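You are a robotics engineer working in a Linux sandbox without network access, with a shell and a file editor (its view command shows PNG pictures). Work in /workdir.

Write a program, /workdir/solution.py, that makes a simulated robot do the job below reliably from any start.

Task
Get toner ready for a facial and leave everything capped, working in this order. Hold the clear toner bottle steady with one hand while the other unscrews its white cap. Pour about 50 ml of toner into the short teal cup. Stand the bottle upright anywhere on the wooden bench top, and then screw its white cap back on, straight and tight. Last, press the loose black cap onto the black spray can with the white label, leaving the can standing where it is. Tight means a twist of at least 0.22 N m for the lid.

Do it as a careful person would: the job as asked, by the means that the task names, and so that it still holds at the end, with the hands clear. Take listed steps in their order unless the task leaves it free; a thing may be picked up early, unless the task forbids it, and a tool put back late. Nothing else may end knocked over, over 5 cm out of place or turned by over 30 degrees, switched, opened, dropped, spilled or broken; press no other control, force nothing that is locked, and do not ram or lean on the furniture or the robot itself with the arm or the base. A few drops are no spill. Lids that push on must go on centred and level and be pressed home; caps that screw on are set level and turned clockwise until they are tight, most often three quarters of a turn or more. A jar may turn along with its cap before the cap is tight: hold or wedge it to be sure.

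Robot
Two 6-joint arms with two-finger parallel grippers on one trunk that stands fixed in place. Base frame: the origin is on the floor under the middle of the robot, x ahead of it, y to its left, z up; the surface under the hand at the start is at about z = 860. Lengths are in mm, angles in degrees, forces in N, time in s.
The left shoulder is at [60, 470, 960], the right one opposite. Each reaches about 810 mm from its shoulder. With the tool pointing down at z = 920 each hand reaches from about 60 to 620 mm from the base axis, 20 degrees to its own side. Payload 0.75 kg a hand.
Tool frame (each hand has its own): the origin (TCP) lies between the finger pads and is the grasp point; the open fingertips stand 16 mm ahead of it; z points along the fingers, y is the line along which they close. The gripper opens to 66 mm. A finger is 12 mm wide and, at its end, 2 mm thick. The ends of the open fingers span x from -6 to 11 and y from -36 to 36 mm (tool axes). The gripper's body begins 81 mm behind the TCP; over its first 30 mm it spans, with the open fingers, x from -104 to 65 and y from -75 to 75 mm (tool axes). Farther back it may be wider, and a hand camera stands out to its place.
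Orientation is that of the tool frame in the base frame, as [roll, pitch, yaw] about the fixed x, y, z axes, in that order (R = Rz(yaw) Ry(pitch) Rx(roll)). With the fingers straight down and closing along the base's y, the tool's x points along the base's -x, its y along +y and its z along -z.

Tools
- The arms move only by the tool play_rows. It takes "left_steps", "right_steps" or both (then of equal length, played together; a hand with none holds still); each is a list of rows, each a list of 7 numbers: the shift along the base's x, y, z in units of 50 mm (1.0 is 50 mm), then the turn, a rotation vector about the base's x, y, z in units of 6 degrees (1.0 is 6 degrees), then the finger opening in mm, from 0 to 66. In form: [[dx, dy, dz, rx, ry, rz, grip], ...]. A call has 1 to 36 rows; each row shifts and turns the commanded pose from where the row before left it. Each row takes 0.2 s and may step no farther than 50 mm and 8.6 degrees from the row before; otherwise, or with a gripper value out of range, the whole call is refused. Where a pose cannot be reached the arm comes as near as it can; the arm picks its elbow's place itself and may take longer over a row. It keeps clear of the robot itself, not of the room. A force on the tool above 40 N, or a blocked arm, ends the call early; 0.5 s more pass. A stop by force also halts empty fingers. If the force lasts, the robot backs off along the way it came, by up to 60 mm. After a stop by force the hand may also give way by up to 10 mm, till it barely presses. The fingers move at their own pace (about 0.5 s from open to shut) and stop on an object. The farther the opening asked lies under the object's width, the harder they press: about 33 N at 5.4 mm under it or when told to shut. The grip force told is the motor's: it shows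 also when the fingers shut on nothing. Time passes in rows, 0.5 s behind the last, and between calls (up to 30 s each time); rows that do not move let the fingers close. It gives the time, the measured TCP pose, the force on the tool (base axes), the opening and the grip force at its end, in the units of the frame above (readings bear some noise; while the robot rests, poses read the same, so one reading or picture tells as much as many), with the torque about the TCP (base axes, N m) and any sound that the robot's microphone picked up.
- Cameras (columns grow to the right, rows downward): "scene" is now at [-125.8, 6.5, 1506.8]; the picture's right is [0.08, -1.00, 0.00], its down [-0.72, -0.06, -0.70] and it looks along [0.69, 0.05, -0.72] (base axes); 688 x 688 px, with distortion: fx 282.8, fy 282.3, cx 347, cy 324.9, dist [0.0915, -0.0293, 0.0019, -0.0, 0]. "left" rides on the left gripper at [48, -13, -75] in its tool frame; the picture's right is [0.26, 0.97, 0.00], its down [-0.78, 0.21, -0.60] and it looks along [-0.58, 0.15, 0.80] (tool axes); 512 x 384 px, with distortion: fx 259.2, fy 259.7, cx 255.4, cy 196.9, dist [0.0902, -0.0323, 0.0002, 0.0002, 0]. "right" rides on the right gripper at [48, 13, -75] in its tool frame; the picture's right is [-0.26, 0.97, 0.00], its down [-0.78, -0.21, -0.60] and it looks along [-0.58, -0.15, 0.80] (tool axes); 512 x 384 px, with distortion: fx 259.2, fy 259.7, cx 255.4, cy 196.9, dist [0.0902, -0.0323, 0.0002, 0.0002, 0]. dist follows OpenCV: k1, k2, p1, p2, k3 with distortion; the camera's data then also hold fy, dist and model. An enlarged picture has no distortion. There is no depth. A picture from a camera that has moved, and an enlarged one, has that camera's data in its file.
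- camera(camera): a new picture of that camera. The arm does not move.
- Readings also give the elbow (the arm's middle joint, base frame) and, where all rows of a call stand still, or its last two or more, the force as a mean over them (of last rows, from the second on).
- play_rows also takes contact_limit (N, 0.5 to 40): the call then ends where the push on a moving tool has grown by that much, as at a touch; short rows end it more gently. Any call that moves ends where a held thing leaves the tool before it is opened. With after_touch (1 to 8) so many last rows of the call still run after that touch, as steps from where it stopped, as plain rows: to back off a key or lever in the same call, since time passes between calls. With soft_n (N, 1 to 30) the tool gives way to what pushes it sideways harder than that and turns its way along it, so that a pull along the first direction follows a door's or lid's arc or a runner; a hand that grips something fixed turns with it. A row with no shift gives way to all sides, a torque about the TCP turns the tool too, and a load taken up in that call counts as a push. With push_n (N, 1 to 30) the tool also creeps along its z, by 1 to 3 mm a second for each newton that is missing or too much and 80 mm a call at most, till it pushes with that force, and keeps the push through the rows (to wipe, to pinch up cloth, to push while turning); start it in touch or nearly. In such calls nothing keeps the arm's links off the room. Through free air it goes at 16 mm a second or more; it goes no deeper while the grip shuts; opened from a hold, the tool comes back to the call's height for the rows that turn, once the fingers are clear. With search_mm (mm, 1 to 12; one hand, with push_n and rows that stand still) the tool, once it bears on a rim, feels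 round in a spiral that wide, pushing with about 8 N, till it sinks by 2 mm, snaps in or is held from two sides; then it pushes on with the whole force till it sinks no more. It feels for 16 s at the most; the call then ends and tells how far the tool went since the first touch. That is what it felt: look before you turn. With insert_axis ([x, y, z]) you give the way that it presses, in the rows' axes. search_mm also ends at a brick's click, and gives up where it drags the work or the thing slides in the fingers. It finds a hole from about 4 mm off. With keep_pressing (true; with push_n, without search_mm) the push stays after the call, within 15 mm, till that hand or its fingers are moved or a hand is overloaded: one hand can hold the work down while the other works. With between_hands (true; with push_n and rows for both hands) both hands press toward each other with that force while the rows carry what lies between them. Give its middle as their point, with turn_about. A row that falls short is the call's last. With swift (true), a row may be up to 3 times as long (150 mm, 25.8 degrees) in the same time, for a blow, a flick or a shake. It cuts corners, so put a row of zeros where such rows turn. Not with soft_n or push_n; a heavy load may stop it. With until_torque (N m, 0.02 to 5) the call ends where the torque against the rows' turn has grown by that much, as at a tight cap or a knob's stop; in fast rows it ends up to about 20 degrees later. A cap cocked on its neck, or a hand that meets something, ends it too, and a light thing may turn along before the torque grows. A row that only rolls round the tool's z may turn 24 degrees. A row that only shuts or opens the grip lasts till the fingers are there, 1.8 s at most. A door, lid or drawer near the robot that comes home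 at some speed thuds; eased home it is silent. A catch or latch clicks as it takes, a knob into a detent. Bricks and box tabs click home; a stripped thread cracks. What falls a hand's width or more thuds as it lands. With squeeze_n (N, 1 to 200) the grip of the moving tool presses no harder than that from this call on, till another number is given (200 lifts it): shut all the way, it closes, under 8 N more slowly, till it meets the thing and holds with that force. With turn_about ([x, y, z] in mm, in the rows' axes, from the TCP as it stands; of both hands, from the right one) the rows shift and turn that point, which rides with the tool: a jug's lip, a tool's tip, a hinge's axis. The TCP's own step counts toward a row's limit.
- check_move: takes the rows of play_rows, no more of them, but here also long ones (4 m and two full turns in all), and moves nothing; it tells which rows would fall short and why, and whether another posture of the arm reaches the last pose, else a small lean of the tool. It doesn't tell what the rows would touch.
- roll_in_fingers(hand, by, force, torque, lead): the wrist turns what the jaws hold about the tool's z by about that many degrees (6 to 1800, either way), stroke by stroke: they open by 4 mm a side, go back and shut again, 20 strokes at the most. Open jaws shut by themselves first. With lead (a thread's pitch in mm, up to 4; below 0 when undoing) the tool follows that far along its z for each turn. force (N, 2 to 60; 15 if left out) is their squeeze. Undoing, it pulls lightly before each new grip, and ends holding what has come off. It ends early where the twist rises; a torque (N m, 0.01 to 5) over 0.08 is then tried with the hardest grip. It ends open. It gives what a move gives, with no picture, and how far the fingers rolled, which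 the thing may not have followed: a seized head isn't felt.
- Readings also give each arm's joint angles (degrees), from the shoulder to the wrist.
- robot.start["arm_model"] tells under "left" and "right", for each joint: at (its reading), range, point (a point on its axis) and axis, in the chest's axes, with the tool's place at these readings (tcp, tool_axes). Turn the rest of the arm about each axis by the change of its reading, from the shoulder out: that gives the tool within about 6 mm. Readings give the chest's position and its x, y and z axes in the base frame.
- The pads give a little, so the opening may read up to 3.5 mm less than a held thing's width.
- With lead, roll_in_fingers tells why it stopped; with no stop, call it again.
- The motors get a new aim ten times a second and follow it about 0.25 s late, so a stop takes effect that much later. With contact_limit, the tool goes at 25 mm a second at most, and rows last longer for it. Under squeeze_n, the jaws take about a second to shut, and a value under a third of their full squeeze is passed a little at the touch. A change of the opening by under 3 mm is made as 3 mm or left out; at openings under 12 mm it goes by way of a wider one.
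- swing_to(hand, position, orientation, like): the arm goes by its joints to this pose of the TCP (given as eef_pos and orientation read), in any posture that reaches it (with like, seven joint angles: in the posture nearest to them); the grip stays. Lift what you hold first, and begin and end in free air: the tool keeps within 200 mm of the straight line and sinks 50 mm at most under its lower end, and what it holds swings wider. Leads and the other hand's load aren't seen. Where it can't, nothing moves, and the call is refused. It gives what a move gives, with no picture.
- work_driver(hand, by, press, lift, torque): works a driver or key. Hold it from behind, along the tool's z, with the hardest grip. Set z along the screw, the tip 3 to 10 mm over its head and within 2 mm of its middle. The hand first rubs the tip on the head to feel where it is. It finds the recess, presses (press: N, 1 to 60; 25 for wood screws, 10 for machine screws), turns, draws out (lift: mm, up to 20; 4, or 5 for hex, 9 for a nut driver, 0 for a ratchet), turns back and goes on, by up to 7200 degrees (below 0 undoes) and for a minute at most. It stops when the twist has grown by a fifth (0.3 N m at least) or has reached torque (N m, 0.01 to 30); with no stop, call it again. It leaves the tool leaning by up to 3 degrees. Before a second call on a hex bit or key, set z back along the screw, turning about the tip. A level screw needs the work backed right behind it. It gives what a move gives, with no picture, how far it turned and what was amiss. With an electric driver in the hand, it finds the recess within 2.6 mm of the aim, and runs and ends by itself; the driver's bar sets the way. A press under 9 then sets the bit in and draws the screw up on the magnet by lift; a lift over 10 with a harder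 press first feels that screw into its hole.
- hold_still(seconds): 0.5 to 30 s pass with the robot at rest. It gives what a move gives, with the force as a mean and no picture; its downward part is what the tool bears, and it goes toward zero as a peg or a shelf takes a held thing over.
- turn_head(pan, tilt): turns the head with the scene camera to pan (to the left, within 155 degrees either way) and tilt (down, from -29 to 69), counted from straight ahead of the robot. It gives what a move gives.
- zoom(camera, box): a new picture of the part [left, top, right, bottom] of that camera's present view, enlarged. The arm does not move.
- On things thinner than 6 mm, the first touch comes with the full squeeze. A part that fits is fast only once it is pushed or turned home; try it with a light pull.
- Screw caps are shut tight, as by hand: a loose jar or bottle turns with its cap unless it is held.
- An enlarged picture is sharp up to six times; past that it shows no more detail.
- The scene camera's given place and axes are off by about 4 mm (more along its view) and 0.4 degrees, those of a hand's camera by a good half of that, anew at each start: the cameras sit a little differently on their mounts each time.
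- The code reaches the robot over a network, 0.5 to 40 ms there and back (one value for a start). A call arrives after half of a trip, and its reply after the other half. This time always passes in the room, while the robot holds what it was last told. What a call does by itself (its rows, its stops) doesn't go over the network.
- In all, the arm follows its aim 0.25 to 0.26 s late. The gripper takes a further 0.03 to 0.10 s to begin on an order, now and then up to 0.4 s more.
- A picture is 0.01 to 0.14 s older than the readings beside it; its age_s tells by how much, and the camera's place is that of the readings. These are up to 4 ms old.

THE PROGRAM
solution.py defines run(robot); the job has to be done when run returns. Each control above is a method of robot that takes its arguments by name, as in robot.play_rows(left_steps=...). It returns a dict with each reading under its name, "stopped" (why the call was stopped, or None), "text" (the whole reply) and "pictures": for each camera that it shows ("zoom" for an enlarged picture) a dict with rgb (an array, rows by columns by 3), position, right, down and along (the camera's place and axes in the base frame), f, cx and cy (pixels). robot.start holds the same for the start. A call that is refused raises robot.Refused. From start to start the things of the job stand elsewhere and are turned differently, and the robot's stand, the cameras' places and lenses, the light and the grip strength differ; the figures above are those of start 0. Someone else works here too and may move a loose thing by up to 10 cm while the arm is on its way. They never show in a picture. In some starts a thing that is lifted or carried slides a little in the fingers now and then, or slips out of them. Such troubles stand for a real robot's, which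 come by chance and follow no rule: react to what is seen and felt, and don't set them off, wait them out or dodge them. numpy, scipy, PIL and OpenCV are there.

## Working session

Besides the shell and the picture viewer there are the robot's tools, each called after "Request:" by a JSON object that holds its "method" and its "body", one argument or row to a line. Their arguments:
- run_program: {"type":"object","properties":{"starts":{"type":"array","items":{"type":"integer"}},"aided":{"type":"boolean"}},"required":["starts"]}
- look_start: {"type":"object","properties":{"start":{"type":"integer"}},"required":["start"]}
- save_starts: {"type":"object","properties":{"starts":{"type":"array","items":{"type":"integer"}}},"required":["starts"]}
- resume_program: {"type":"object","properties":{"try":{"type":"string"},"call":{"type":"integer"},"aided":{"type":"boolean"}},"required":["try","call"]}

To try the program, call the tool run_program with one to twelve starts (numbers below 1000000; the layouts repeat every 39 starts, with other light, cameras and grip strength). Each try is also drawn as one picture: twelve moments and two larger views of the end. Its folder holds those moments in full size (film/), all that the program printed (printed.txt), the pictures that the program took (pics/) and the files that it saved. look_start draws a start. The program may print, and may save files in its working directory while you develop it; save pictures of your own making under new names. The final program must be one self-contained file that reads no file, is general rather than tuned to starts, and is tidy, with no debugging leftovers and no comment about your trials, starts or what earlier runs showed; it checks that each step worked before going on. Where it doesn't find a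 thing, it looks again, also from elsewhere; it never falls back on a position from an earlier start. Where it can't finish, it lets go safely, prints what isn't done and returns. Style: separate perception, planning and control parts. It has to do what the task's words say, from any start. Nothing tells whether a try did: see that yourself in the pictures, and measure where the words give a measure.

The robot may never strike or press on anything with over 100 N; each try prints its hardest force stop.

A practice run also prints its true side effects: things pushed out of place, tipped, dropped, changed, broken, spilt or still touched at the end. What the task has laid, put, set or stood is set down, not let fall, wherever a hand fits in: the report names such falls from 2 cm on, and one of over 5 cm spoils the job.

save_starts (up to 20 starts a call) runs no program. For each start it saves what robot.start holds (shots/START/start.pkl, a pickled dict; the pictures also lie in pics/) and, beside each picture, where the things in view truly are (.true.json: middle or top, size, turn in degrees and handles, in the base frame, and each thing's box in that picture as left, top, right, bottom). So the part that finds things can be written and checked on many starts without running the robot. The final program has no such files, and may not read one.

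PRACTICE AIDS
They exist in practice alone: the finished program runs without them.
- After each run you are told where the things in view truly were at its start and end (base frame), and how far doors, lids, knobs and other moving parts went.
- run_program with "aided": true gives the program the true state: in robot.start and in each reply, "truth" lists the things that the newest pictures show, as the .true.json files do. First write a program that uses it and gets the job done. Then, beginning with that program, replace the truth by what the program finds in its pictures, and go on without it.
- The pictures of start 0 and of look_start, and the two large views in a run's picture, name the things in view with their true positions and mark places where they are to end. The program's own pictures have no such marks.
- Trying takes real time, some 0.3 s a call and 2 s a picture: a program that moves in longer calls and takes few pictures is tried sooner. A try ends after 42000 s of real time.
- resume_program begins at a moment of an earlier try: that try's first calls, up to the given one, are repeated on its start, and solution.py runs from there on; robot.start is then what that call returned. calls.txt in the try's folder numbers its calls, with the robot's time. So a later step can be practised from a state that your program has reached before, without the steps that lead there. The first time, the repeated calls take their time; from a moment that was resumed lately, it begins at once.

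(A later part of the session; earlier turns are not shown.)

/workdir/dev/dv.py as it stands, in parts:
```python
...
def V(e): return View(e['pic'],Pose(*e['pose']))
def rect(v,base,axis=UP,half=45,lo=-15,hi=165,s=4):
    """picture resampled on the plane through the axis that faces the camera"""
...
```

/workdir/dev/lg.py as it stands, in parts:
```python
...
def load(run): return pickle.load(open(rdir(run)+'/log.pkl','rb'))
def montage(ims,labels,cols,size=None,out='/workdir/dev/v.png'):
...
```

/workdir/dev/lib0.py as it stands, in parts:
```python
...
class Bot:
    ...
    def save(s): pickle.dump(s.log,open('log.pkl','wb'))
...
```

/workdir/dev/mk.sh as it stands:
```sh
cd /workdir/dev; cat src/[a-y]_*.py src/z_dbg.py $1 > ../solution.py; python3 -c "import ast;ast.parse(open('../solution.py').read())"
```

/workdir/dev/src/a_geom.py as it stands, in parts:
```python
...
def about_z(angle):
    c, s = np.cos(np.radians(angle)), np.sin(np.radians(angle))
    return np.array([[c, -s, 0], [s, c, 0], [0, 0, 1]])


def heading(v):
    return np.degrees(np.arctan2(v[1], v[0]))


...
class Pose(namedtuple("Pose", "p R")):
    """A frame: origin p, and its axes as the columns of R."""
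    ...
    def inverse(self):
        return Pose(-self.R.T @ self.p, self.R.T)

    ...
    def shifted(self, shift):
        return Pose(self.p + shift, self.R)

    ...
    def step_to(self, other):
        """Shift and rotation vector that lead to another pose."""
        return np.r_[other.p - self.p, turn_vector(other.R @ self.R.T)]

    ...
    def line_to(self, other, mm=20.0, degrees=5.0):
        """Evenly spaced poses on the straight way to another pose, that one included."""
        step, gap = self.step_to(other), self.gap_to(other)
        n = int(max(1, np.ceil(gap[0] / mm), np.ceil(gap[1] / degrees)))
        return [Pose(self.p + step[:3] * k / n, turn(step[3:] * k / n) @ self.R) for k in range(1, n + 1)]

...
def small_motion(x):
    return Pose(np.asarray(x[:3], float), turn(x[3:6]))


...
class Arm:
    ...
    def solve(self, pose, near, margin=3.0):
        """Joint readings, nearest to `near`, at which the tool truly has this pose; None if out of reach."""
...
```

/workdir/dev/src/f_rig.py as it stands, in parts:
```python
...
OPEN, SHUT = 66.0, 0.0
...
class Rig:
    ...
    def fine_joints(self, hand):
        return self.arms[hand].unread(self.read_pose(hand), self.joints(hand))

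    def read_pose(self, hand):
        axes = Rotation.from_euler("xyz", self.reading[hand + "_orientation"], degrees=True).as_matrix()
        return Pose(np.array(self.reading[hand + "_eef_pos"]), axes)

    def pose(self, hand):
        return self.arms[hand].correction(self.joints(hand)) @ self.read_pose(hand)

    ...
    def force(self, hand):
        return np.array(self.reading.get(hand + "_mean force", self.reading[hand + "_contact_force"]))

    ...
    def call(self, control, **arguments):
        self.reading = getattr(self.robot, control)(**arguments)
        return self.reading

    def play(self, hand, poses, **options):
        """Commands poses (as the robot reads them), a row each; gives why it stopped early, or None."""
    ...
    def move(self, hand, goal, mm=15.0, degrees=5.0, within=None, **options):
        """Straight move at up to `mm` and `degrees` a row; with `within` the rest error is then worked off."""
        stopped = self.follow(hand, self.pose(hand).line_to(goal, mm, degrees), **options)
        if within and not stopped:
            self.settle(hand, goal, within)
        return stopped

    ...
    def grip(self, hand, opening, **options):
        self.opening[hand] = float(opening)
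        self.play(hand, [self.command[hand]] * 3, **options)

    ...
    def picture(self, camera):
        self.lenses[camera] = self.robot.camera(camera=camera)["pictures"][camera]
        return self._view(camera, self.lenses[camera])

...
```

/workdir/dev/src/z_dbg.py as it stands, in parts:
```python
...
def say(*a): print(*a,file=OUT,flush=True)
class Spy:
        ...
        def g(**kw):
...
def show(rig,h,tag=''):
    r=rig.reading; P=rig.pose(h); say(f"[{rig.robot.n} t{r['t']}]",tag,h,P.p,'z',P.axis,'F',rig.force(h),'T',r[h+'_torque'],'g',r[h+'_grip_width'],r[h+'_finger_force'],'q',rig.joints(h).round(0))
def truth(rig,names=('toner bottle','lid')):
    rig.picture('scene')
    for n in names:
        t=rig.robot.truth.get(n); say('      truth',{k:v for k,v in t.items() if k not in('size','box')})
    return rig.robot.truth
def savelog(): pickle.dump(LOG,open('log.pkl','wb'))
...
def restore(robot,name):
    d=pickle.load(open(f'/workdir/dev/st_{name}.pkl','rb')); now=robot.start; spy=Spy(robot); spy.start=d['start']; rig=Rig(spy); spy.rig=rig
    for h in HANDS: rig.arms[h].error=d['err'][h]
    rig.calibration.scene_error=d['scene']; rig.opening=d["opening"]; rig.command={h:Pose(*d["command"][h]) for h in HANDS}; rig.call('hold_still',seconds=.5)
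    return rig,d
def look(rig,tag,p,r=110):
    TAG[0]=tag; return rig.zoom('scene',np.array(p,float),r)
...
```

```bash
cd /workdir/dev; python3 lg.py 21; python3 lg.py 21 3 480 7 11 15 19 20 8; cat ../runs/021_start0/dbg.txt | tail -60
```

```text
0:scene_zoom:2:cap 1:scene_zoom:3:can 2:right:6:pre 3:scene:10:pre 4:scene_zoom:11:shut 5:right:12:shut 6:scene:22:shut 7:scene_zoom:23:over 8:right:24:over 9:scene:26:over 10:scene:28:over 11:scene_zoom:29:z96 12:scene:31:z96 13:scene:33:z96 14:scene:35:z96 15:scene_zoom:36:z86 16:scene:38:z86 17:scene:40:z86 18:scene:43:z86 19:scene_zoom:44:end 20:right:45:end
cap [ 388.65 -199.69  860.  ] 1.0
can [518.81 -10.01 860.  ] 0.9437302118394433
[ 38.17 -11.93 112.12   2.95  40.63  -4.35]
cap by hand [ 386.9  -200.44  860.  ] 0.9387755102040817
[9 t86.7] shut right [ 387.56 -200.04  892.32] z [ 0.52  0.43 -0.74] F [1.1  0.84 6.61] T [-0.37, 0.3, 0.02] g 41.9 32.9 q [ 38.   4. 132.   0.   5.  -2.]
      truth {'name': 'deodorant can', 'centre': [512.0, -11.0, 921.0], 'yaw': 147.0, 'tilt': 0, 'foot_top_z': [860.0, 982.0]}
      truth {'name': 'deodorant can cap', 'centre': [380.0, -200.0, 885.0], 'yaw': -90.0, 'tilt': 0, 'foot_top_z': [860.0, 909.0]}
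[13 t90.0] up right [ 387.21 -200.44 1044.47] z [ 0.52  0.43 -0.74] F [-0.4  1.5 -8.4] T [0.13, -0.24, 0.0] g 41.9 32.5 q [ 38. -11. 115.   3.  37.  -4.]
      truth {'name': 'deodorant can', 'centre': [512.0, -11.0, 921.0], 'yaw': 147.0, 'tilt': 0, 'foot_top_z': [860.0, 982.0]}
      truth {'name': 'deodorant can cap', 'centre': [509.0, -12.0, 1015.0], 'yaw': -84.0, 'tilt': 1, 'foot_top_z': [990.0, 1040.0]}
inhand [ 0.6   0.67  0.25  0.08  0.86 -0.07] 0.8789762589666577 24
can [518.98 -10.21 860.  ] 0.8474697830596407 138
inhand [ 0.56  1.56  0.4   0.46 -0.39 -0.42] 0.6891251107985358 107
can [517.6  -11.53 860.  ] 0.8823529411764706 17
inhand [ 0.95  1.47 -0.55  0.42  0.91 -0.38] 0.6998577603250362 131
can [518.69 -10.27 860.  ] 0.859030650251655 155
can at 24
[25 t100.9] z105 right [518.03 -11.55 998.02] z [ 0.47  0.47 -0.74] F [2.2 3.2 6.9] T [-0.18, 0.3, 0.03] g 41.9 32.6 q [44. 34. 62.  3. 45. -4.]
[ 0.27 -1.08  0.7   0.02 -0.01 -0.2 ]
      truth {'name': 'deodorant can', 'centre': [512.0, -11.0, 921.0], 'yaw': 147.0, 'tilt': 0, 'foot_top_z': [860.0, 982.0]}
      truth {'name': 'deodorant can cap', 'centre': [510.0, -12.0, 990.0], 'yaw': -85.0, 'tilt': 0, 'foot_top_z': [966.0, 1015.0]}
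[27 t102.0] z96 right [518.03  -9.58 988.81] z [ 0.47  0.47 -0.74] F [3.5 2.6 5.9] T [-0.16, 0.31, 0.01] g 41.9 33.2 q [44. 34. 63.  3. 44. -4.]
[ 0.27  0.89  0.5   0.08  0.05 -0.06]
      truth {'name': 'deodorant can', 'centre': [512.0, -11.0, 921.0], 'yaw': 147.0, 'tilt': 0, 'foot_top_z': [860.0, 982.0]}
      truth {'name': 'deodorant can cap', 'centre': [510.0, -10.0, 981.0], 'yaw': -84.0, 'tilt': 0, 'foot_top_z': [956.0, 1005.0]}
[30 t103.1] z92 right [518.76 -10.45 984.86] z [ 0.47  0.48 -0.74] F [5.9 5.9 5.5] T [-0.29, 0.3, 0.03] g 41.9 32.8 q [44. 34. 63.  3. 43. -5.]
[ 1.    0.02  0.55  0.19  0.05 -0.06]
      truth {'name': 'deodorant can', 'centre': [511.0, -10.0, 921.0], 'yaw': 147.0, 'tilt': 0, 'foot_top_z': [860.0, 982.0]}
      truth {'name': 'deodorant can cap', 'centre': [511.0, -10.0, 977.0], 'yaw': -84.0, 'tilt': 0, 'foot_top_z': [953.0, 1002.0]}
[32 t103.9] z89 right [518.71 -10.02 983.69] z [ 0.47  0.48 -0.74] F [5.7 5.3 6.4] T [-0.15, 0.27, 0.05] g 41.9 33.1 q [44. 34. 64.  3. 43. -5.]
[ 0.95  0.45  2.37  0.34 -0.09  0.06]
      truth {'name': 'deodorant can', 'centre': [510.0, -10.0, 921.0], 'yaw': 147.0, 'tilt': 0, 'foot_top_z': [860.0, 982.0]}
      truth {'name': 'deodorant can cap', 'centre': [510.0, -10.0, 976.0], 'yaw': -84.0, 'tilt': 0, 'foot_top_z': [952.0, 1001.0]}
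[34 t104.8] z86 right [519.28  -9.23 983.73] z [ 0.48  0.48 -0.73] F [ 8.6  7.1 11.3] T [-0.26, 0.19, 0.04] g 41.9 32.9 q [44. 34. 64.  3. 41. -4.]
[ 1.52  1.24  5.41  0.77 -0.67  0.  ]
      truth {'name': 'deodorant can', 'centre': [510.0, -10.0, 921.0], 'yaw': 147.0, 'tilt': 0, 'foot_top_z': [860.0, 982.0]}
      truth {'name': 'deodorant can cap', 'centre': [511.0, -9.0, 976.0], 'yaw': -84.0, 'tilt': 1, 'foot_top_z': [951.0, 1001.0]}
[37 t106.1] z83 right [519.24  -9.12 983.64] z [ 0.48  0.49 -0.73] F [ 1.8  0.9 10.3] T [0.17, -0.15, 0.01] g 41.9 33.1 q [44. 34. 64.  3. 41. -4.]
[ 1.48  1.35  8.32  0.85 -0.73  0.01]
      truth {'name': 'deodorant can', 'centre': [511.0, -10.0, 921.0], 'yaw': 147.0, 'tilt': 0, 'foot_top_z': [860.0, 982.0]}
      truth {'name': 'deodorant can cap', 'centre': [511.0, -9.0, 976.0], 'yaw': -84.0, 'tilt': 1, 'foot_top_z': [951.0, 1001.0]}
[39 t107.3] z80 right [519.79  -8.2  983.84] z [ 0.49  0.49 -0.72] F [ 1.1 -0.4  9.3] T [-0.01, 0.05, 0.0] g 41.9 32.7 q [44. 34. 65.  3. 40. -4.]
[ 2.04  2.27 11.52  1.2  -1.24  0.03]
      truth {'name': 'deodorant can', 'centre': [511.0, -9.0, 921.0], 'yaw': 147.0, 'tilt': 1, 'foot_top_z': [860.0, 983.0]}
      truth {'name': 'deodorant can cap', 'centre': [512.0, -8.0, 976.0], 'yaw': -84.0, 'tilt': 2, 'foot_top_z': [951.0, 1001.0]}
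      truth {'name': 'deodorant can', 'centre': [510.0, -10.0, 921.0], 'yaw': 147.0, 'tilt': 0, 'foot_top_z': [860.0, 982.0]}
      truth {'name': 'deodorant can cap', 'centre': [510.0, -10.0, 976.0], 'yaw': -76.0, 'tilt': 0, 'foot_top_z': [952.0, 1001.0]}
```

View /workdir/dev/v.png

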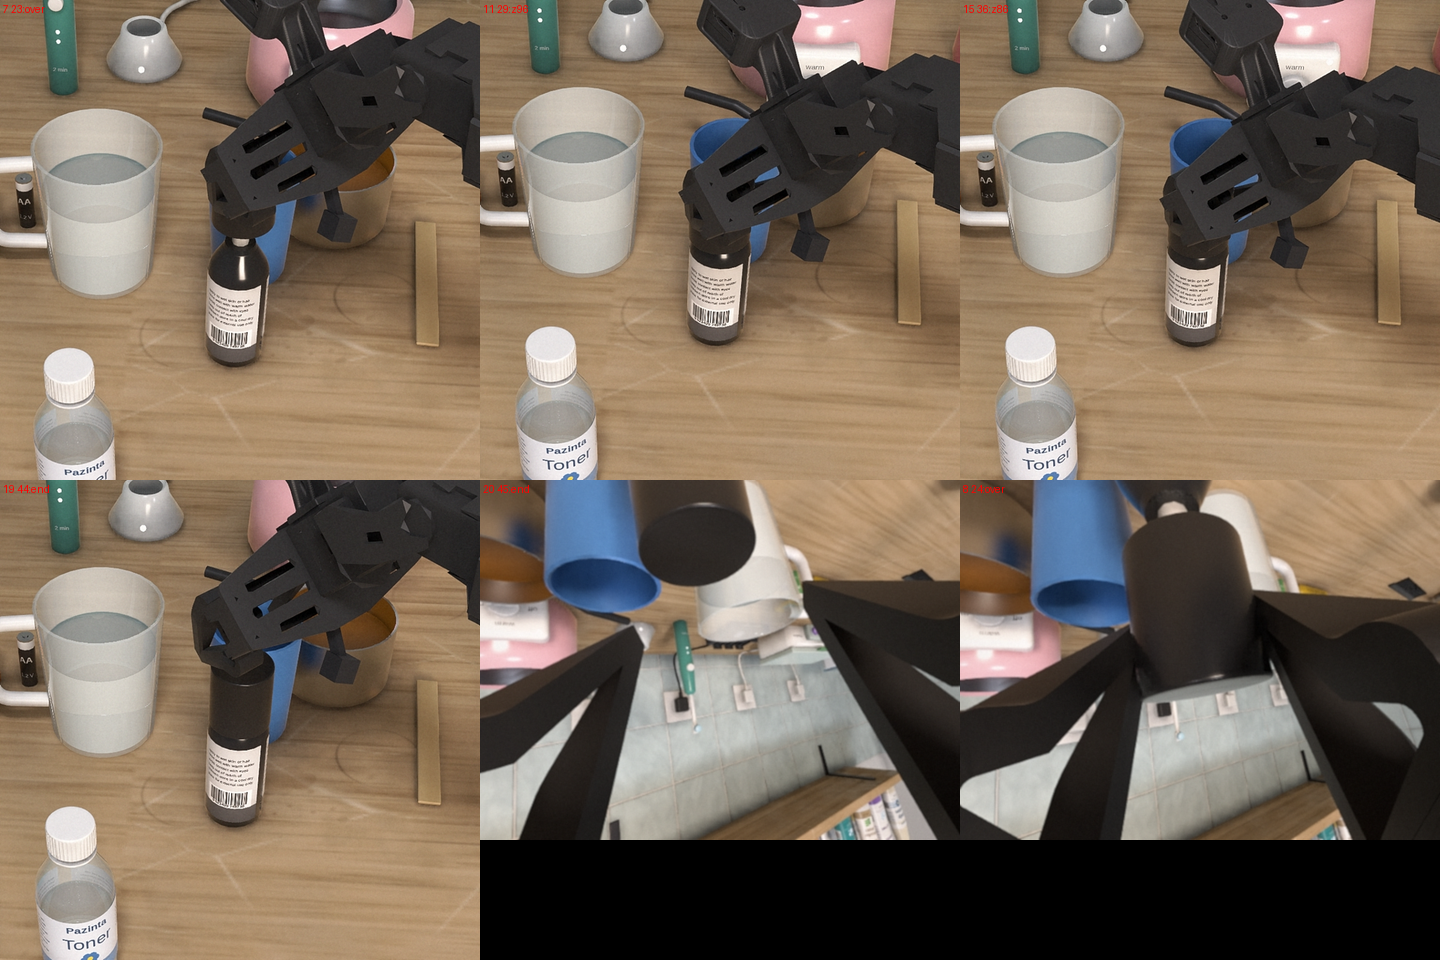

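```bash
cd /workdir/dev; cat > e17.py <<'EOF'
def run(robot):
    rig,d=restore(robot,'can0'); A=rig.arms['right']; N=('deodorant can','deodorant can cap'); h='right'; g=Pose(*d['g']); K=Pose(*d['K']); az=d['az']
    try:
        def over(z): return Pose(K.p+[0,0,z],about_z(heading(K.p-A.shoulder)-az))@g.inverse()
        for z in (94,104,91,104,86,104,76,104,66,104):
            rig.move(h,over(z),mm=4); show(rig,h,f'z{z}'); say(over(z).step_to(rig.pose(h))); truth(rig,N)
        rig.move(h,over(90),mm=4)
        rig.grip(h,OPEN); rig.move(h,rig.pose(h).shifted([0,0,70])); truth(rig,N); look(rig,'end',K.p+[0,0,90],60); rig.picture(h)
    finally: savelog()
EOF
sh mk.sh e17.py
```

```text
(no output)
```

Request:
{"method": "resume_program", "body": {
  "try": "021_start0",
  "call": 79,
  "aided": true
}}

```text
start 0: the program ran to its end; ended at 121 s after 27 calls; force stops 0; side effects: none; picture: runs/022_start0/film.png
truly, at the start (base frame, mm): toner bottle middle [351.0, 89.0, 929.0], turned -66.0 degrees; mixing cup middle [410.0, 291.0, 895.0], turned -123.0 degrees; care bench top top [660.0, 70.0, 860.0], turned -90.0 degrees; deodorant can middle [512.0, -11.0, 921.0], turned 147.0 degrees; lid middle [351.0, 89.0, 992.0], turned -66.0 degrees; deodorant can cap middle [380.0, -200.0, 884.0], turned -90.0 degrees; measuring jug middle [596.0, 123.0, 920.0], turned -80.0 degrees; rinsing beaker middle [610.0, -20.0, 910.0], turned -90.0 degrees; battery middle [650.0, 169.0, 885.0], turned -90.0 degrees; battery middle [650.0, 201.0, 885.0], turned -90.0 degrees; wax spatula middle [600.0, -165.0, 861.0], turned -94.0 degrees; battery middle [650.0, 233.0, 885.0], turned -90.0 degrees; battery middle [650.0, 265.0, 885.0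], turned -90.0 degrees
truly, at the end (base frame, mm): toner bottle middle [351.0, 89.0, 929.0], turned -66.0 degrees; mixing cup middle [410.0, 291.0, 895.0], turned -123.0 degrees; deodorant can middle [513.0, -11.0, 921.0], turned 150.0 degrees; deodorant can cap middle [510.0, -11.0, 974.0], turned -84.0 degrees; rinsing beaker middle [610.0, -20.0, 910.0], turned -90.0 degrees; lid middle [351.0, 89.0, 992.0], turned -66.0 degrees; measuring jug middle [596.0, 123.0, 920.0], turned -80.0 degrees; wax pot middle [692.0, -56.0, 898.0], turned -110.0 degrees; wax spatula middle [600.0, -165.0, 861.0], turned -94.0 degrees; battery middle [650.0, 169.0, 885.0], turned -90.0 degrees; battery middle [650.0, 201.0, 885.0], turned -90.0 degrees; blush brush middle [639.0, -245.0, 874.0], turned -85.0 degrees; battery middle [650.0, 233.0, 885.0], turned -90.0 degrees; wax warmer dial middle [785.0, -90.0, 894.0], turned to 0.0 degrees (shut 0.0, open 180.0); battery middle [650.0, 265.0, 885.0], turned -90.0 degrees; powder brush middle [640.0, -326.0, 874.0], turned -85.0 degrees
truly, parts that move: wax warmer dial turns from 0 (shut) to 180 (open) degrees: 0 at the start, 0 to 0 on the way, 0 at the end; right bench top drawer slides from 0 (shut) to 343 (open) mm: 0 at the start, 0 to 0 on the way, 0 at the end; electric toothbrush head turns from 0 (shut) to 360 (open) degrees: -0 at the start, -0 to -0 on the way, -0 at the end
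```

```bash
cd /workdir/dev; cat ../runs/022_start0/dbg.txt | cut -c1-190
```

```text
[2 t102.2] z94 right [518.32 -10.16 986.6 ] z [ 0.47  0.48 -0.74] F [2.9 2.9 6.4] T [-0.35, 0.23, 0.06] g 41.9 32.9 q [44. 34. 63.  3. 43. -5.]
[ 0.56  0.31  0.28  0.14 -0.01  0.06]
      truth {'name': 'deodorant can', 'centre': [512.0, -11.0, 921.0], 'yaw': 147.0, 'tilt': 0, 'foot_top_z': [860.0, 982.0]}
      truth {'name': 'deodorant can cap', 'centre': [510.0, -11.0, 979.0], 'yaw': -84.0, 'tilt': 0, 'foot_top_z': [954.0, 1004.0]}
[4 t103.3] z104 right [518.07  -9.65 993.19] z [ 0.47  0.47 -0.74] F [ 1.2  0.4 -8. ] T [0.06, -0.01, 0.02] g 41.9 33.2 q [44. 34. 62.  3. 45. -4.]
[ 0.31  0.83 -3.13  0.07  0.05 -0.11]
      truth {'name': 'deodorant can', 'centre': [512.0, -11.0, 921.0], 'yaw': 147.0, 'tilt': 0, 'foot_top_z': [860.0, 982.0]}
      truth {'name': 'deodorant can cap', 'centre': [510.0, -10.0, 986.0], 'yaw': -85.0, 'tilt': 0, 'foot_top_z': [961.0, 1010.0]}
[6 t104.5] z91 right [518.53 -10.9  985.13] z [ 0.48  0.48 -0.74] F [13.5 13.2  2.4] T [-0.3, 0.24, 0.02] g 41.9 33.3 q [44. 34. 64.  3. 43. -4.]
[ 0.77 -0.43  1.82  0.19 -0.25 -0.03]
      truth {'name': 'deodorant can', 'centre': [511.0, -11.0, 921.0], 'yaw': 147.0, 'tilt': 0, 'foot_top_z': [860.0, 982.0]}
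      truth {'name': 'deodorant can cap', 'centre': [510.0, -11.0, 978.0], 'yaw': -84.0, 'tilt': 1, 'foot_top_z': [953.0, 1002.0]}
[8 t105.7] z104 right [518.   -10.38 995.21] z [ 0.47  0.48 -0.74] F [ 0.1 -0.4 -8.7] T [0.18, -0.34, -0.01] g 41.9 33.3 q [44. 34. 62.  3. 45. -4.]
[ 0.24  0.09 -1.1   0.2   0.04 -0.15]
      truth {'name': 'deodorant can', 'centre': [511.0, -11.0, 921.0], 'yaw': 147.0, 'tilt': 0, 'foot_top_z': [860.0, 982.0]}
      truth {'name': 'deodorant can cap', 'centre': [510.0, -10.0, 988.0], 'yaw': -85.0, 'tilt': 0, 'foot_top_z': [963.0, 1013.0]}
[10 t107.3] z86 right [517.57 -10.52 984.11] z [ 0.48  0.48 -0.74] F [1.  0.5 8.4] T [-0.35, 0.25, 0.07] g 41.9 32.9 q [44. 34. 64.  3. 42. -4.]
[-0.19 -0.05  5.79  0.3  -0.45 -0.06]
      truth {'name': 'deodorant can', 'centre': [509.0, -11.0, 921.0], 'yaw': 147.0, 'tilt': 0, 'foot_top_z': [860.0, 982.0]}
      truth {'name': 'deodorant can cap', 'centre': [509.0, -11.0, 976.0], 'yaw': -84.0, 'tilt': 1, 'foot_top_z': [952.0, 1001.0]}
[12 t108.7] z104 right [518.67 -11.41 993.38] z [ 0.47  0.47 -0.74] F [-15.1 -12.9  -4.6] T [0.17, -0.27, -0.01] g 41.9 32.8 q [44. 34. 62.  3. 45. -4.]
[ 0.91 -0.94 -2.94  0.06  0.05 -0.21]
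      truth {'name': 'deodorant can', 'centre': [509.0, -12.0, 921.0], 'yaw': 147.0, 'tilt': 0, 'foot_top_z': [860.0, 982.0]}
      truth {'name': 'deodorant can cap', 'centre': [511.0, -12.0, 986.0], 'yaw': -85.0, 'tilt': 0, 'foot_top_z': [961.0, 1010.0]}
[14 t110.7] z76 right [521.5   -7.91 983.84] z [ 0.49  0.49 -0.72] F [ 9.7  8.5 15.7] T [-0.43, 0.27, -0.01] g 41.9 32.6 q [44. 34. 64.  3. 40. -4.]
[ 3.74  2.56 15.53  1.32 -1.25 -0.1 ]
      truth {'name': 'deodorant can', 'centre': [512.0, -10.0, 922.0], 'yaw': 148.0, 'tilt': 2, 'foot_top_z': [860.0, 984.0]}
      truth {'name': 'deodorant can cap', 'centre': [513.0, -8.0, 976.0], 'yaw': -84.0, 'tilt': 0, 'foot_top_z': [952.0, 1001.0]}
[16 t112.0] z104 right [517.37 -10.41 994.75] z [ 0.47  0.47 -0.75] F [-1.1  0.5 -8.1] T [0.14, -0.27, -0.01] g 41.9 33.1 q [44. 34. 62.  3. 45. -4.]
[-0.39  0.06 -1.56 -0.16  0.26 -0.04]
      truth {'name': 'deodorant can', 'centre': [512.0, -11.0, 921.0], 'yaw': 150.0, 'tilt': 0, 'foot_top_z': [860.0, 982.0]}
      truth {'name': 'deodorant can cap', 'centre': [509.0, -11.0, 987.0], 'yaw': -84.0, 'tilt': 2, 'foot_top_z': [962.0, 1013.0]}
[18 t114.6] z66 right [520.89  -7.03 982.32] z [ 0.49  0.5  -0.71] F [ 4.5  4.9 17.6] T [-0.4, 0.35, -0.01] g 41.9 33.2 q [44. 34. 66.  3. 39. -5.]
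[ 3.13  3.44 24.01  2.04 -1.79  0.05]
      truth {'name': 'deodorant can', 'centre': [515.0, -9.0, 922.0], 'yaw': 150.0, 'tilt': 2, 'foot_top_z': [860.0, 984.0]}
      truth {'name': 'deodorant can cap', 'centre': [513.0, -7.0, 975.0], 'yaw': -84.0, 'tilt': 2, 'foot_top_z': [950.0, 1001.0]}
[20 t116.1] z104 right [516.94  -9.07 990.75] z [ 0.47  0.47 -0.74] F [-11.3 -10.5  -5.3] T [0.2, -0.25, -0.03] g 41.9 32.7 q [44. 34. 62.  3. 45. -4.]
[-0.82  1.4  -5.57  0.02  0.29  0.02]
      truth {'name': 'deodorant can', 'centre': [513.0, -11.0, 921.0], 'yaw': 150.0, 'tilt': 0, 'foot_top_z': [860.0, 982.0]}
      truth {'name': 'deodorant can cap', 'centre': [509.0, -9.0, 984.0], 'yaw': -84.0, 'tilt': 5, 'foot_top_z': [957.0, 1011.0]}
      truth {'name': 'deodorant can', 'centre': [513.0, -11.0, 921.0], 'yaw': 150.0, 'tilt': 0, 'foot_top_z': [860.0, 982.0]}
      truth {'name': 'deodorant can cap', 'centre': [510.0, -11.0, 974.0], 'yaw': -84.0, 'tilt': 0, 'foot_top_z': [950.0, 999.0]}
```

```bash
cd /workdir; ls start0 start0/pics; python3 -c "
import json
d=json.load(open('shots/0/pics/000_scene.true.json'))
print([k for k in d])
for k in d:
    if k!='things': print(k,d[k])
for t in d['things']:
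    if 'deod' in t['name'] or t['name'] in('lid','toner bottle','mixing cup'): print(t)
"; ls runs/022_start0; cat runs/022_start0/calls.txt | tail -30 | cut -c1-200
```

```text
start0:
pics

start0/pics:
000_left.json
000_left.png
000_right.json
000_right.png
000_scene.json
000_scene.png
['time_s', 'things']
time_s 0.0
{'name': 'toner bottle', 'centre': [351.0, 89.0, 929.0], 'size': [50.0, 50.0, 138.0], 'yaw': -66.0, 'tilt': 0, 'foot_top_z': [860.0, 998.0], 'box': [318, 331, 339, 366]}
{'name': 'mixing cup', 'centre': [410.0, 291.0, 895.0], 'size': [72.0, 68.0, 70.0], 'yaw': -123.0, 'tilt': 0, 'foot_top_z': [860.0, 930.0], 'box': [247, 316, 275, 348]}
{'name': 'deodorant can', 'centre': [512.0, -11.0, 921.0], 'size': [44.0, 44.0, 122.0], 'yaw': 147.0, 'tilt': 0, 'foot_top_z': [860.0, 982.0], 'box': [360, 291, 375, 326]}
{'name': 'lid', 'centre': [351.0, 89.0, 992.0], 'size': [30.0, 30.0, 18.0], 'yaw': -66.0, 'tilt': 0, 'foot_top_z': [983.0, 1001.0], 'box': [321, 322, 334, 334]}
{'name': 'deodorant can cap', 'centre': [380.0, -200.0, 884.0], 'size': [44.0, 44.0, 49.0], 'yaw': -90.0, 'tilt': 0, 'foot_top_z': [860.0, 909.0], 'box': [424, 341, 444, 364]}
calls.txt
dbg.txt
film
film.png
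log.pkl
pics
printed.txt
solution.py
77 98.5 s camera
78 98.5 s zoom
79 98.6 s camera
80 99.6 s hold_still
81 102.2 s play_rows
82 102.2 s camera
83 103.3 s play_rows
84 103.4 s camera
85 104.5 s play_rows
86 104.5 s camera
87 105.7 s play_rows
88 105.7 s camera
89 107.3 s play_rows
90 107.3 s camera
91 108.7 s play_rows
92 108.7 s camera
93 110.7 s play_rows
94 110.7 s camera
95 112.0 s play_rows
96 112.0 s camera
97 114.6 s play_rows
98 114.6 s camera
99 116.1 s play_rows
100 116.1 s camera
101 117.3 s play_rows
102 119.4 s play_rows
103 121.0 s play_rows
104 121.0 s camera
105 121.0 s zoom
106 121.1 s camera
```

View /workdir/start0/pics/000_scene.png

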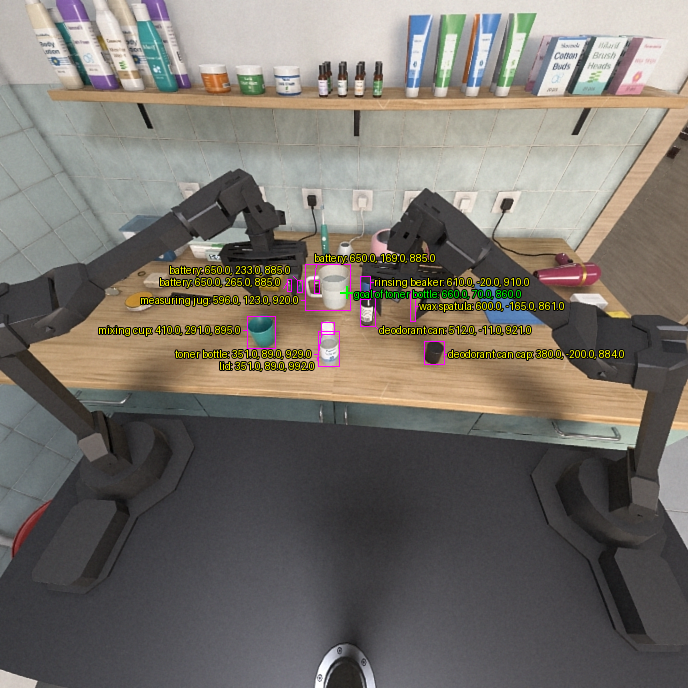

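```bash
cd /workdir/dev; python3 - <<'EOF'
from dv import *
A=load(21); B=load(22); d=pickle.load(open('st_can0.pkl','rb')); K=Pose(*d['K'])
ims=[rect(V(e),K.p,half=40,lo=-10,hi=160,s=5)[0] for e in (A[1],A[7],A[19],B[-2])]
for im in ims:
    for z in range(0,160,10): im[int((160-z)*5)-1,:12]=(255,0,0)
montage([np.clip(255*(im/255.)**.6,0,255).astype(np.uint8) for im in ims],['can','over','end21','end22'],4)
EOF
```

```text
(no output)
```

View /workdir/dev/v.png

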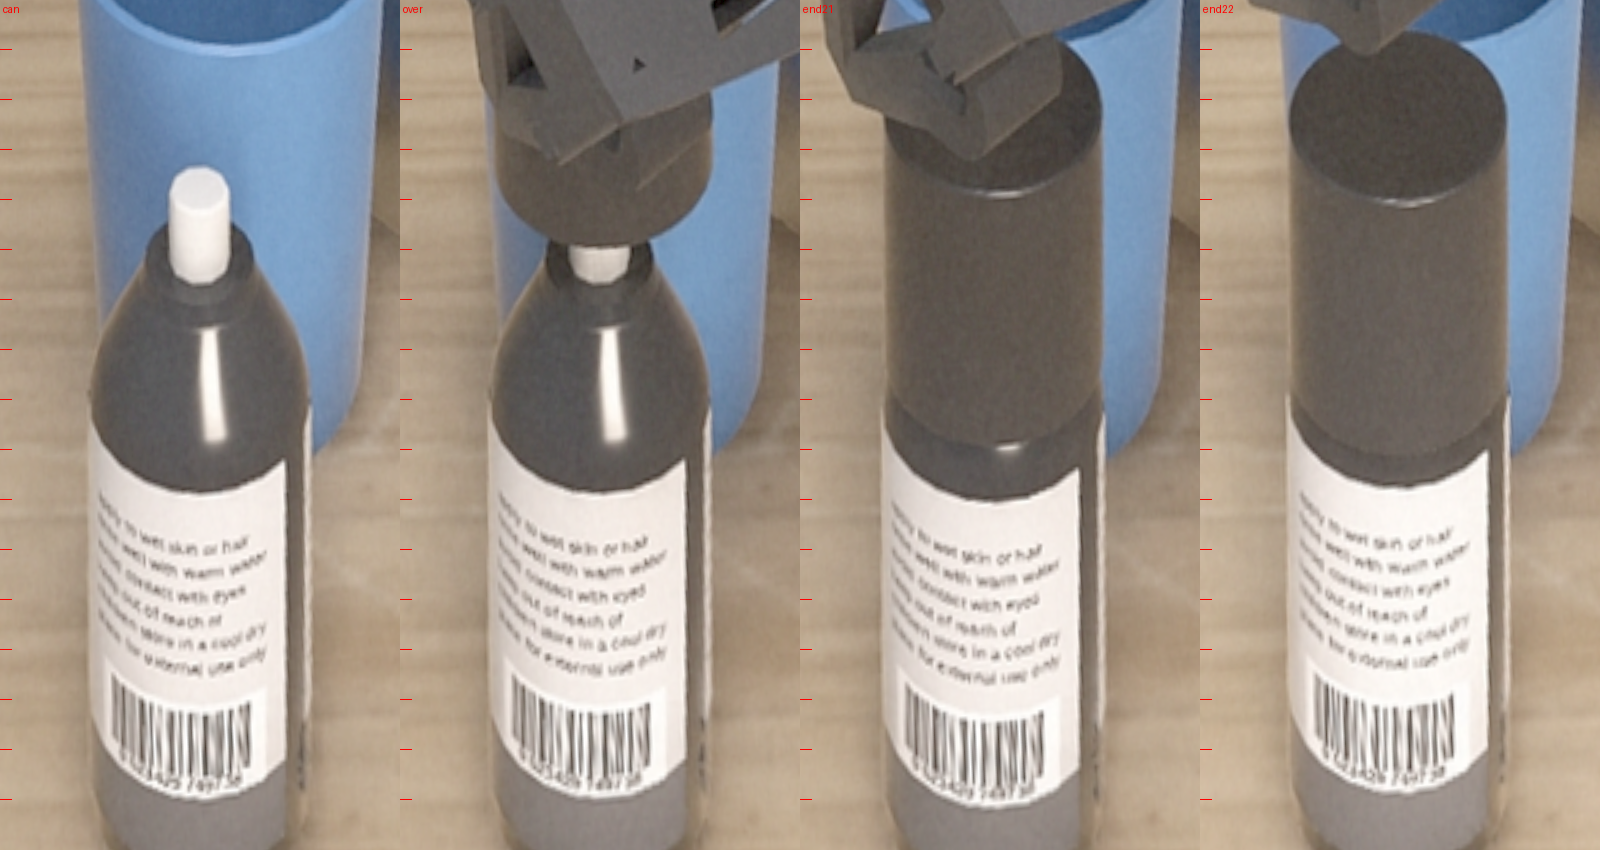

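```bash
cd /workdir/dev; cat > e18.py <<'EOF'
def jac(A,q):
    P=A.read_pose(q); return np.stack([P.step_to(A.read_pose(q+.01*e))/.01 for e in np.eye(6)],1)*np.r_[[180/np.pi/1000]*3,[1]*3][:,None]
def run(robot):
    rig,d=restore(robot,'can0'); A=rig.arms['right']; N=('deodorant can','deodorant can cap'); h='right'; g=Pose(*d['g']); K=Pose(*d['K']); az=d['az']; D=[]
    def rec():
        q=rig.fine_joints(h); qc=least_squares(lambda x:A.read_pose(x).step_to(rig.command[h]),q).x
        D.append(np.r_[q,qc-q,jac(A,q).T@np.r_[rig.force(h),rig.reading[h+'_torque']]]); say(D[-1])
    try:
        def over(z): return Pose(K.p+[0,0,z],about_z(heading(K.p-A.shoulder)-az))@g.inverse()
        rng=np.random.default_rng(0)
        rig.move(h,over(160))
        for k in range(10):
            P=over(170)@small_motion(rng.uniform(-8,8,6)); rig.move(h,P); rig.call('hold_still',seconds=1); rec()
        rig.move(h,over(130),within=1)
        for z in (94,88,82,76,70):
            rig.move(h,over(z),mm=4); rig.call('hold_still',seconds=1); rec()
        np.save('D.npy',D)
    finally: savelog()
EOF
sh mk.sh e18.py
```

```text
(no output)
```

Request:
{"method": "resume_program", "body": {
  "try": "021_start0",
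  "call": 79,
  "aided": true
}}

```text
start 0: the program ran to its end; ended at 146 s after 36 calls; force stops 0; side effects: deodorant can/cap is still touched; picture: runs/023_start0/film.png
truly, at the start (base frame, mm): toner bottle middle [351.0, 89.0, 929.0], turned -66.0 degrees; mixing cup middle [410.0, 291.0, 895.0], turned -123.0 degrees; care bench top top [660.0, 70.0, 860.0], turned -90.0 degrees; deodorant can middle [512.0, -11.0, 921.0], turned 147.0 degrees; lid middle [351.0, 89.0, 992.0], turned -66.0 degrees; deodorant can cap middle [380.0, -200.0, 884.0], turned -90.0 degrees; measuring jug middle [596.0, 123.0, 920.0], turned -80.0 degrees; rinsing beaker middle [610.0, -20.0, 910.0], turned -90.0 degrees; battery middle [650.0, 169.0, 885.0], turned -90.0 degrees; battery middle [650.0, 201.0, 885.0], turned -90.0 degrees; wax spatula middle [600.0, -165.0, 861.0], turned -94.0 degrees; battery middle [650.0, 233.0, 885.0], turned -90.0 degrees; battery middle [650.0, 265.0, 885.0], turned -90.0 degrees
truly, at the end (base frame, mm): toner bottle middle [351.0, 89.0, 929.0], turned -66.0 degrees; mixing cup middle [410.0, 291.0, 895.0], turned -123.0 degrees; deodorant can middle [513.0, -8.0, 921.0], turned 147.0 degrees; deodorant can cap middle [513.0, -7.0, 976.0], turned -84.0 degrees; rinsing beaker middle [610.0, -20.0, 910.0], turned -90.0 degrees; measuring jug middle [596.0, 123.0, 920.0], turned -80.0 degrees; lid middle [351.0, 89.0, 992.0], turned -66.0 degrees; wax pot middle [692.0, -56.0, 898.0], turned -110.0 degrees; wax spatula middle [600.0, -165.0, 861.0], turned -94.0 degrees; battery middle [650.0, 169.0, 885.0], turned -90.0 degrees; blush brush middle [639.0, -245.0, 874.0], turned -85.0 degrees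; battery middle [650.0, 233.0, 885.0], turned -90.0 degrees; wax warmer dial middle [785.0, -90.0, 894.0], turned to 0.0 degrees (shut 0.0, open 180.0); battery middle [650.0, 265.0, 885.0], turned -90.0 degrees; powder brush middle [640.0, -326.0, 874.0], turned -85.0 degrees; wax warmer middle [874.0, -90.0, 907.0], turned -90.0 degrees
truly, parts that move: wax warmer dial turns from 0 (shut) to 180 (open) degrees: 0 at the start, 0 to 0 on the way, 0 at the end; electric toothbrush head turns from 0 (shut) to 360 (open) degrees: -0 at the start, -0 to -0 on the way, -0 at the end
```

```bash
cd /workdir/dev; cat ../runs/023_start0/dbg.txt; python3 - <<'EOF'
import numpy as np
np.set_printoptions(suppress=True,linewidth=200,precision=2)
D=np.load('../runs/023_start0/D.npy')
for j in range(6):
    A=np.c_[D[:,6+j],np.ones(len(D))]; s,res,_,_=np.linalg.lstsq(A,D[:,12+j],rcond=None); print(j,s,'Nm/deg', s[0]*57.3,'Nm/rad',(A@s-D[:,12+j]).std())
EOF
```

```text
[40.32 37.47 40.51 14.06 68.11 -5.23 -0.15 -0.6  -0.51  0.3  -0.03 -0.36  1.6   3.49  6.63 -0.13  5.43 -0.  ]
[46.94 39.23 38.24 -6.99 68.4  -5.48  0.12 -0.68 -0.2  -0.18 -0.37  0.01 -0.97  3.47  6.54  0.08  5.48  0.04]
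[41.02 39.73 37.37 10.45 69.58 -9.18 -0.17 -0.69  0.25  0.27 -0.36 -0.25  0.63 -0.64  0.63  0.07  0.98 -0.01]
[41.43 35.82 43.2  11.67 64.94 -8.06  0.01 -2.13 -0.96  0.18 -0.09 -0.07 -1.34 -0.95 -4.81 -0.12 -4.49 -0.01]
[46.52 38.2  42.14 -7.62 64.37  5.37  0.06 -0.03 -1.75  0.02  0.47 -0.04 -0.76  1.59  3.92  0.    3.36  0.02]
[44.99 32.29 51.74 -2.21 57.22 -3.11 -0.16 -2.35 -0.9   0.08  0.23 -0.49  0.5  -1.01 -5.79 -0.   -4.73 -0.03]
[43.78 36.37 45.45  5.77 60.09 -8.94 -0.32 -0.35 -1.03  0.23  0.22 -0.12  0.74  3.06  6.4  -0.02  4.88  0.04]
[46.12 30.44 57.35 -7.97 49.41  6.54 -0.   -2.62 -0.24 -0.02 -0.14 -0.09  0.13 -0.67 -5.5  -0.13 -4.18  0.01]
[ 43.06  46.73  22.89   7.41  77.36 -13.6   -0.27  -0.67  -0.32   0.25  -0.14  -0.14   0.3   -2.55  -1.77   0.12  -0.7    0.02]
[44.97 30.88 56.9  -4.04 49.23 -6.06  0.06 -2.47 -1.11 -0.31  0.01  0.13 -0.5   4.07  2.34  0.    0.69  0.03]
[43.56 34.4  62.96  2.71 43.42 -4.25  0.06 -0.71  0.38  0.21 -0.47 -0.09 -0.44 -3.12 -2.5  -0.01 -0.77  0.04]
[43.79 34.37 63.64  3.16 42.28 -4.66  0.1  -1.3   0.5  -0.   -0.34  0.16 -0.14 -3.22 -4.5  -0.01 -2.23 -0.01]
[43.77 34.11 64.53  2.94 40.73 -4.23 -0.06 -0.    0.39 -0.02  0.22 -0.11 -0.14 -7.73 -8.02  0.13 -3.49  0.02]
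[43.82 34.05 64.9   2.81 39.91 -4.1  -0.15  0.3   0.76  0.35  0.05 -0.39 -0.28 -8.31 -6.7   0.06 -2.46 -0.  ]
[ 43.64  33.84  65.72   3.52  38.43  -4.73  -0.03   0.77   0.64  -0.36   0.56   0.25  -0.16 -10.89  -9.26   0.18  -3.47   0.06]
0 [-3.84 -0.28] Nm/deg -219.79879262713925 Nm/rad 0.5162926509040712
1 [-2.11 -3.47] Nm/deg -121.18439377931544 Nm/rad 3.8584225895324193
2 [-4.03 -2.59] Nm/deg -231.09134733284478 Nm/rad 4.445107090910254
3 [-0.14  0.03] Nm/deg -8.183405162852146 Nm/rad 0.08621184132163001
4 [-1.23 -0.39] Nm/deg -70.60903228164408 Nm/rad 3.5425224395567247
5 [0.08 0.02] Nm/deg 4.68904771150974 Nm/rad 0.020624911704615927
```

```bash
cd /workdir/dev; cat > e19.py <<'EOF'
def jac(A,q):
    P=A.read_pose(q); return np.stack([P.step_to(A.read_pose(q+.01*e))/.01 for e in np.eye(6)],1)*np.r_[[180/np.pi/1000]*3,[1]*3][:,None]
def run(robot):
    rig,d=restore(robot,'can0'); A=rig.arms['right']; N=('deodorant can','deodorant can cap'); h='right'; g=Pose(*d['g']); K=Pose(*d['K']); az=d['az']; D=[]
    C=np.array([.2,.22,.15,.6,.6,.6])
    try:
        def over(z): return Pose(K.p+[0,0,z],about_z(heading(K.p-A.shoulder)-az))@g.inverse()
        rig.move(h,over(89),mm=4); H=over(92)
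        for k in range(16):
            q=rig.fine_joints(h); qc=least_squares(lambda x:A.read_pose(x).step_to(rig.command[h]),q).x; J=jac(A,q)
            P=rig.pose(h); goal=Pose(np.r_[H.p[:2],P.p[2]],H.R); fix=A.solve(goal,q)-A.solve(P,q)
            qn=qc+C*(J.T@[0,0,-2.5,0,0,0])+.6*fix
            st=rig.play(h,rig.command[h].line_to(A.read_pose(qn),3,1)); show(rig,h,f'k{k}'); say('   off',H.step_to(rig.pose(h)),'lead',qn-rig.fine_joints(h),'tau/N',J.T@[0,0,-1,0,0,0]); truth(rig,N)
            if st or rig.force(h)[2]>36: break
        look(rig,'pressed',K.p+[0,0,90],60)
        P=rig.pose(h); rig.play(h,rig.command[h].line_to(rig.read_pose(h),5,1)); show(rig,h,'relaxed'); truth(rig,N)
        rig.move(h,P.shifted([0,0,12]),mm=3); show(rig,h,'pull'); truth(rig,N); rig.move(h,P.shifted([0,0,0]),mm=3)
        rig.grip(h,OPEN); rig.move(h,rig.pose(h).shifted([0,0,70])); truth(rig,N); look(rig,'end',K.p+[0,0,90],60); rig.picture(h)
    finally: savelog()
EOF
sh mk.sh e19.py
```

```text
(no output)
```

Request:
{"method": "resume_program", "body": {
  "try": "021_start0",
  "call": 79,
  "aided": true
}}

```text
start 0: the program ran to its end; ended at 122 s after 39 calls; force stops 1, the hardest at 40 N; side effects: none; picture: runs/024_start0/film.png
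truly, at the start (base frame, mm): toner bottle middle [351.0, 89.0, 929.0], turned -66.0 degrees; mixing cup middle [410.0, 291.0, 895.0], turned -123.0 degrees; care bench top top [660.0, 70.0, 860.0], turned -90.0 degrees; deodorant can middle [512.0, -11.0, 921.0], turned 147.0 degrees; lid middle [351.0, 89.0, 992.0], turned -66.0 degrees; deodorant can cap middle [380.0, -200.0, 884.0], turned -90.0 degrees; measuring jug middle [596.0, 123.0, 920.0], turned -80.0 degrees; rinsing beaker middle [610.0, -20.0, 910.0], turned -90.0 degrees; battery middle [650.0, 169.0, 885.0], turned -90.0 degrees; battery middle [650.0, 201.0, 885.0], turned -90.0 degrees; wax spatula middle [600.0, -165.0, 861.0], turned -94.0 degrees; battery middle [650.0, 233.0, 885.0], turned -90.0 degrees; battery middle [650.0, 265.0, 885.0], turned -90.0 degrees
truly, at the end (base frame, mm): toner bottle middle [351.0, 89.0, 929.0], turned -66.0 degrees; mixing cup middle [410.0, 291.0, 895.0], turned -123.0 degrees; deodorant can middle [512.0, -9.0, 921.0], turned 147.0 degrees; deodorant can cap middle [512.0, -9.0, 975.0], turned -85.0 degrees; rinsing beaker middle [610.0, -20.0, 910.0], turned -90.0 degrees; lid middle [351.0, 89.0, 992.0], turned -66.0 degrees; measuring jug middle [596.0, 123.0, 920.0], turned -80.0 degrees; wax pot middle [692.0, -56.0, 898.0], turned -110.0 degrees; wax spatula middle [600.0, -165.0, 861.0], turned -94.0 degrees; battery middle [650.0, 169.0, 885.0], turned -90.0 degrees; battery middle [650.0, 201.0, 885.0], turned -90.0 degrees; blush brush middle [639.0, -245.0, 874.0], turned -85.0 degrees; battery middle [650.0, 233.0, 885.0], turned -90.0 degrees; wax warmer dial middle [785.0, -90.0, 894.0], turned to 0.0 degrees (shut 0.0, open 180.0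); battery middle [650.0, 265.0, 885.0], turned -90.0 degrees; electric toothbrush head middle [852.0, 165.0, 1074.0], turned to -0.0 degrees (shut 0.0, open 360.0)
truly, parts that move: wax warmer dial turns from 0 (shut) to 180 (open) degrees: 0 at the start, 0 to 0 on the way, 0 at the end; electric toothbrush head turns from 0 (shut) to 360 (open) degrees: -0 at the start, -0 to -0 on the way, -0 at the end
```

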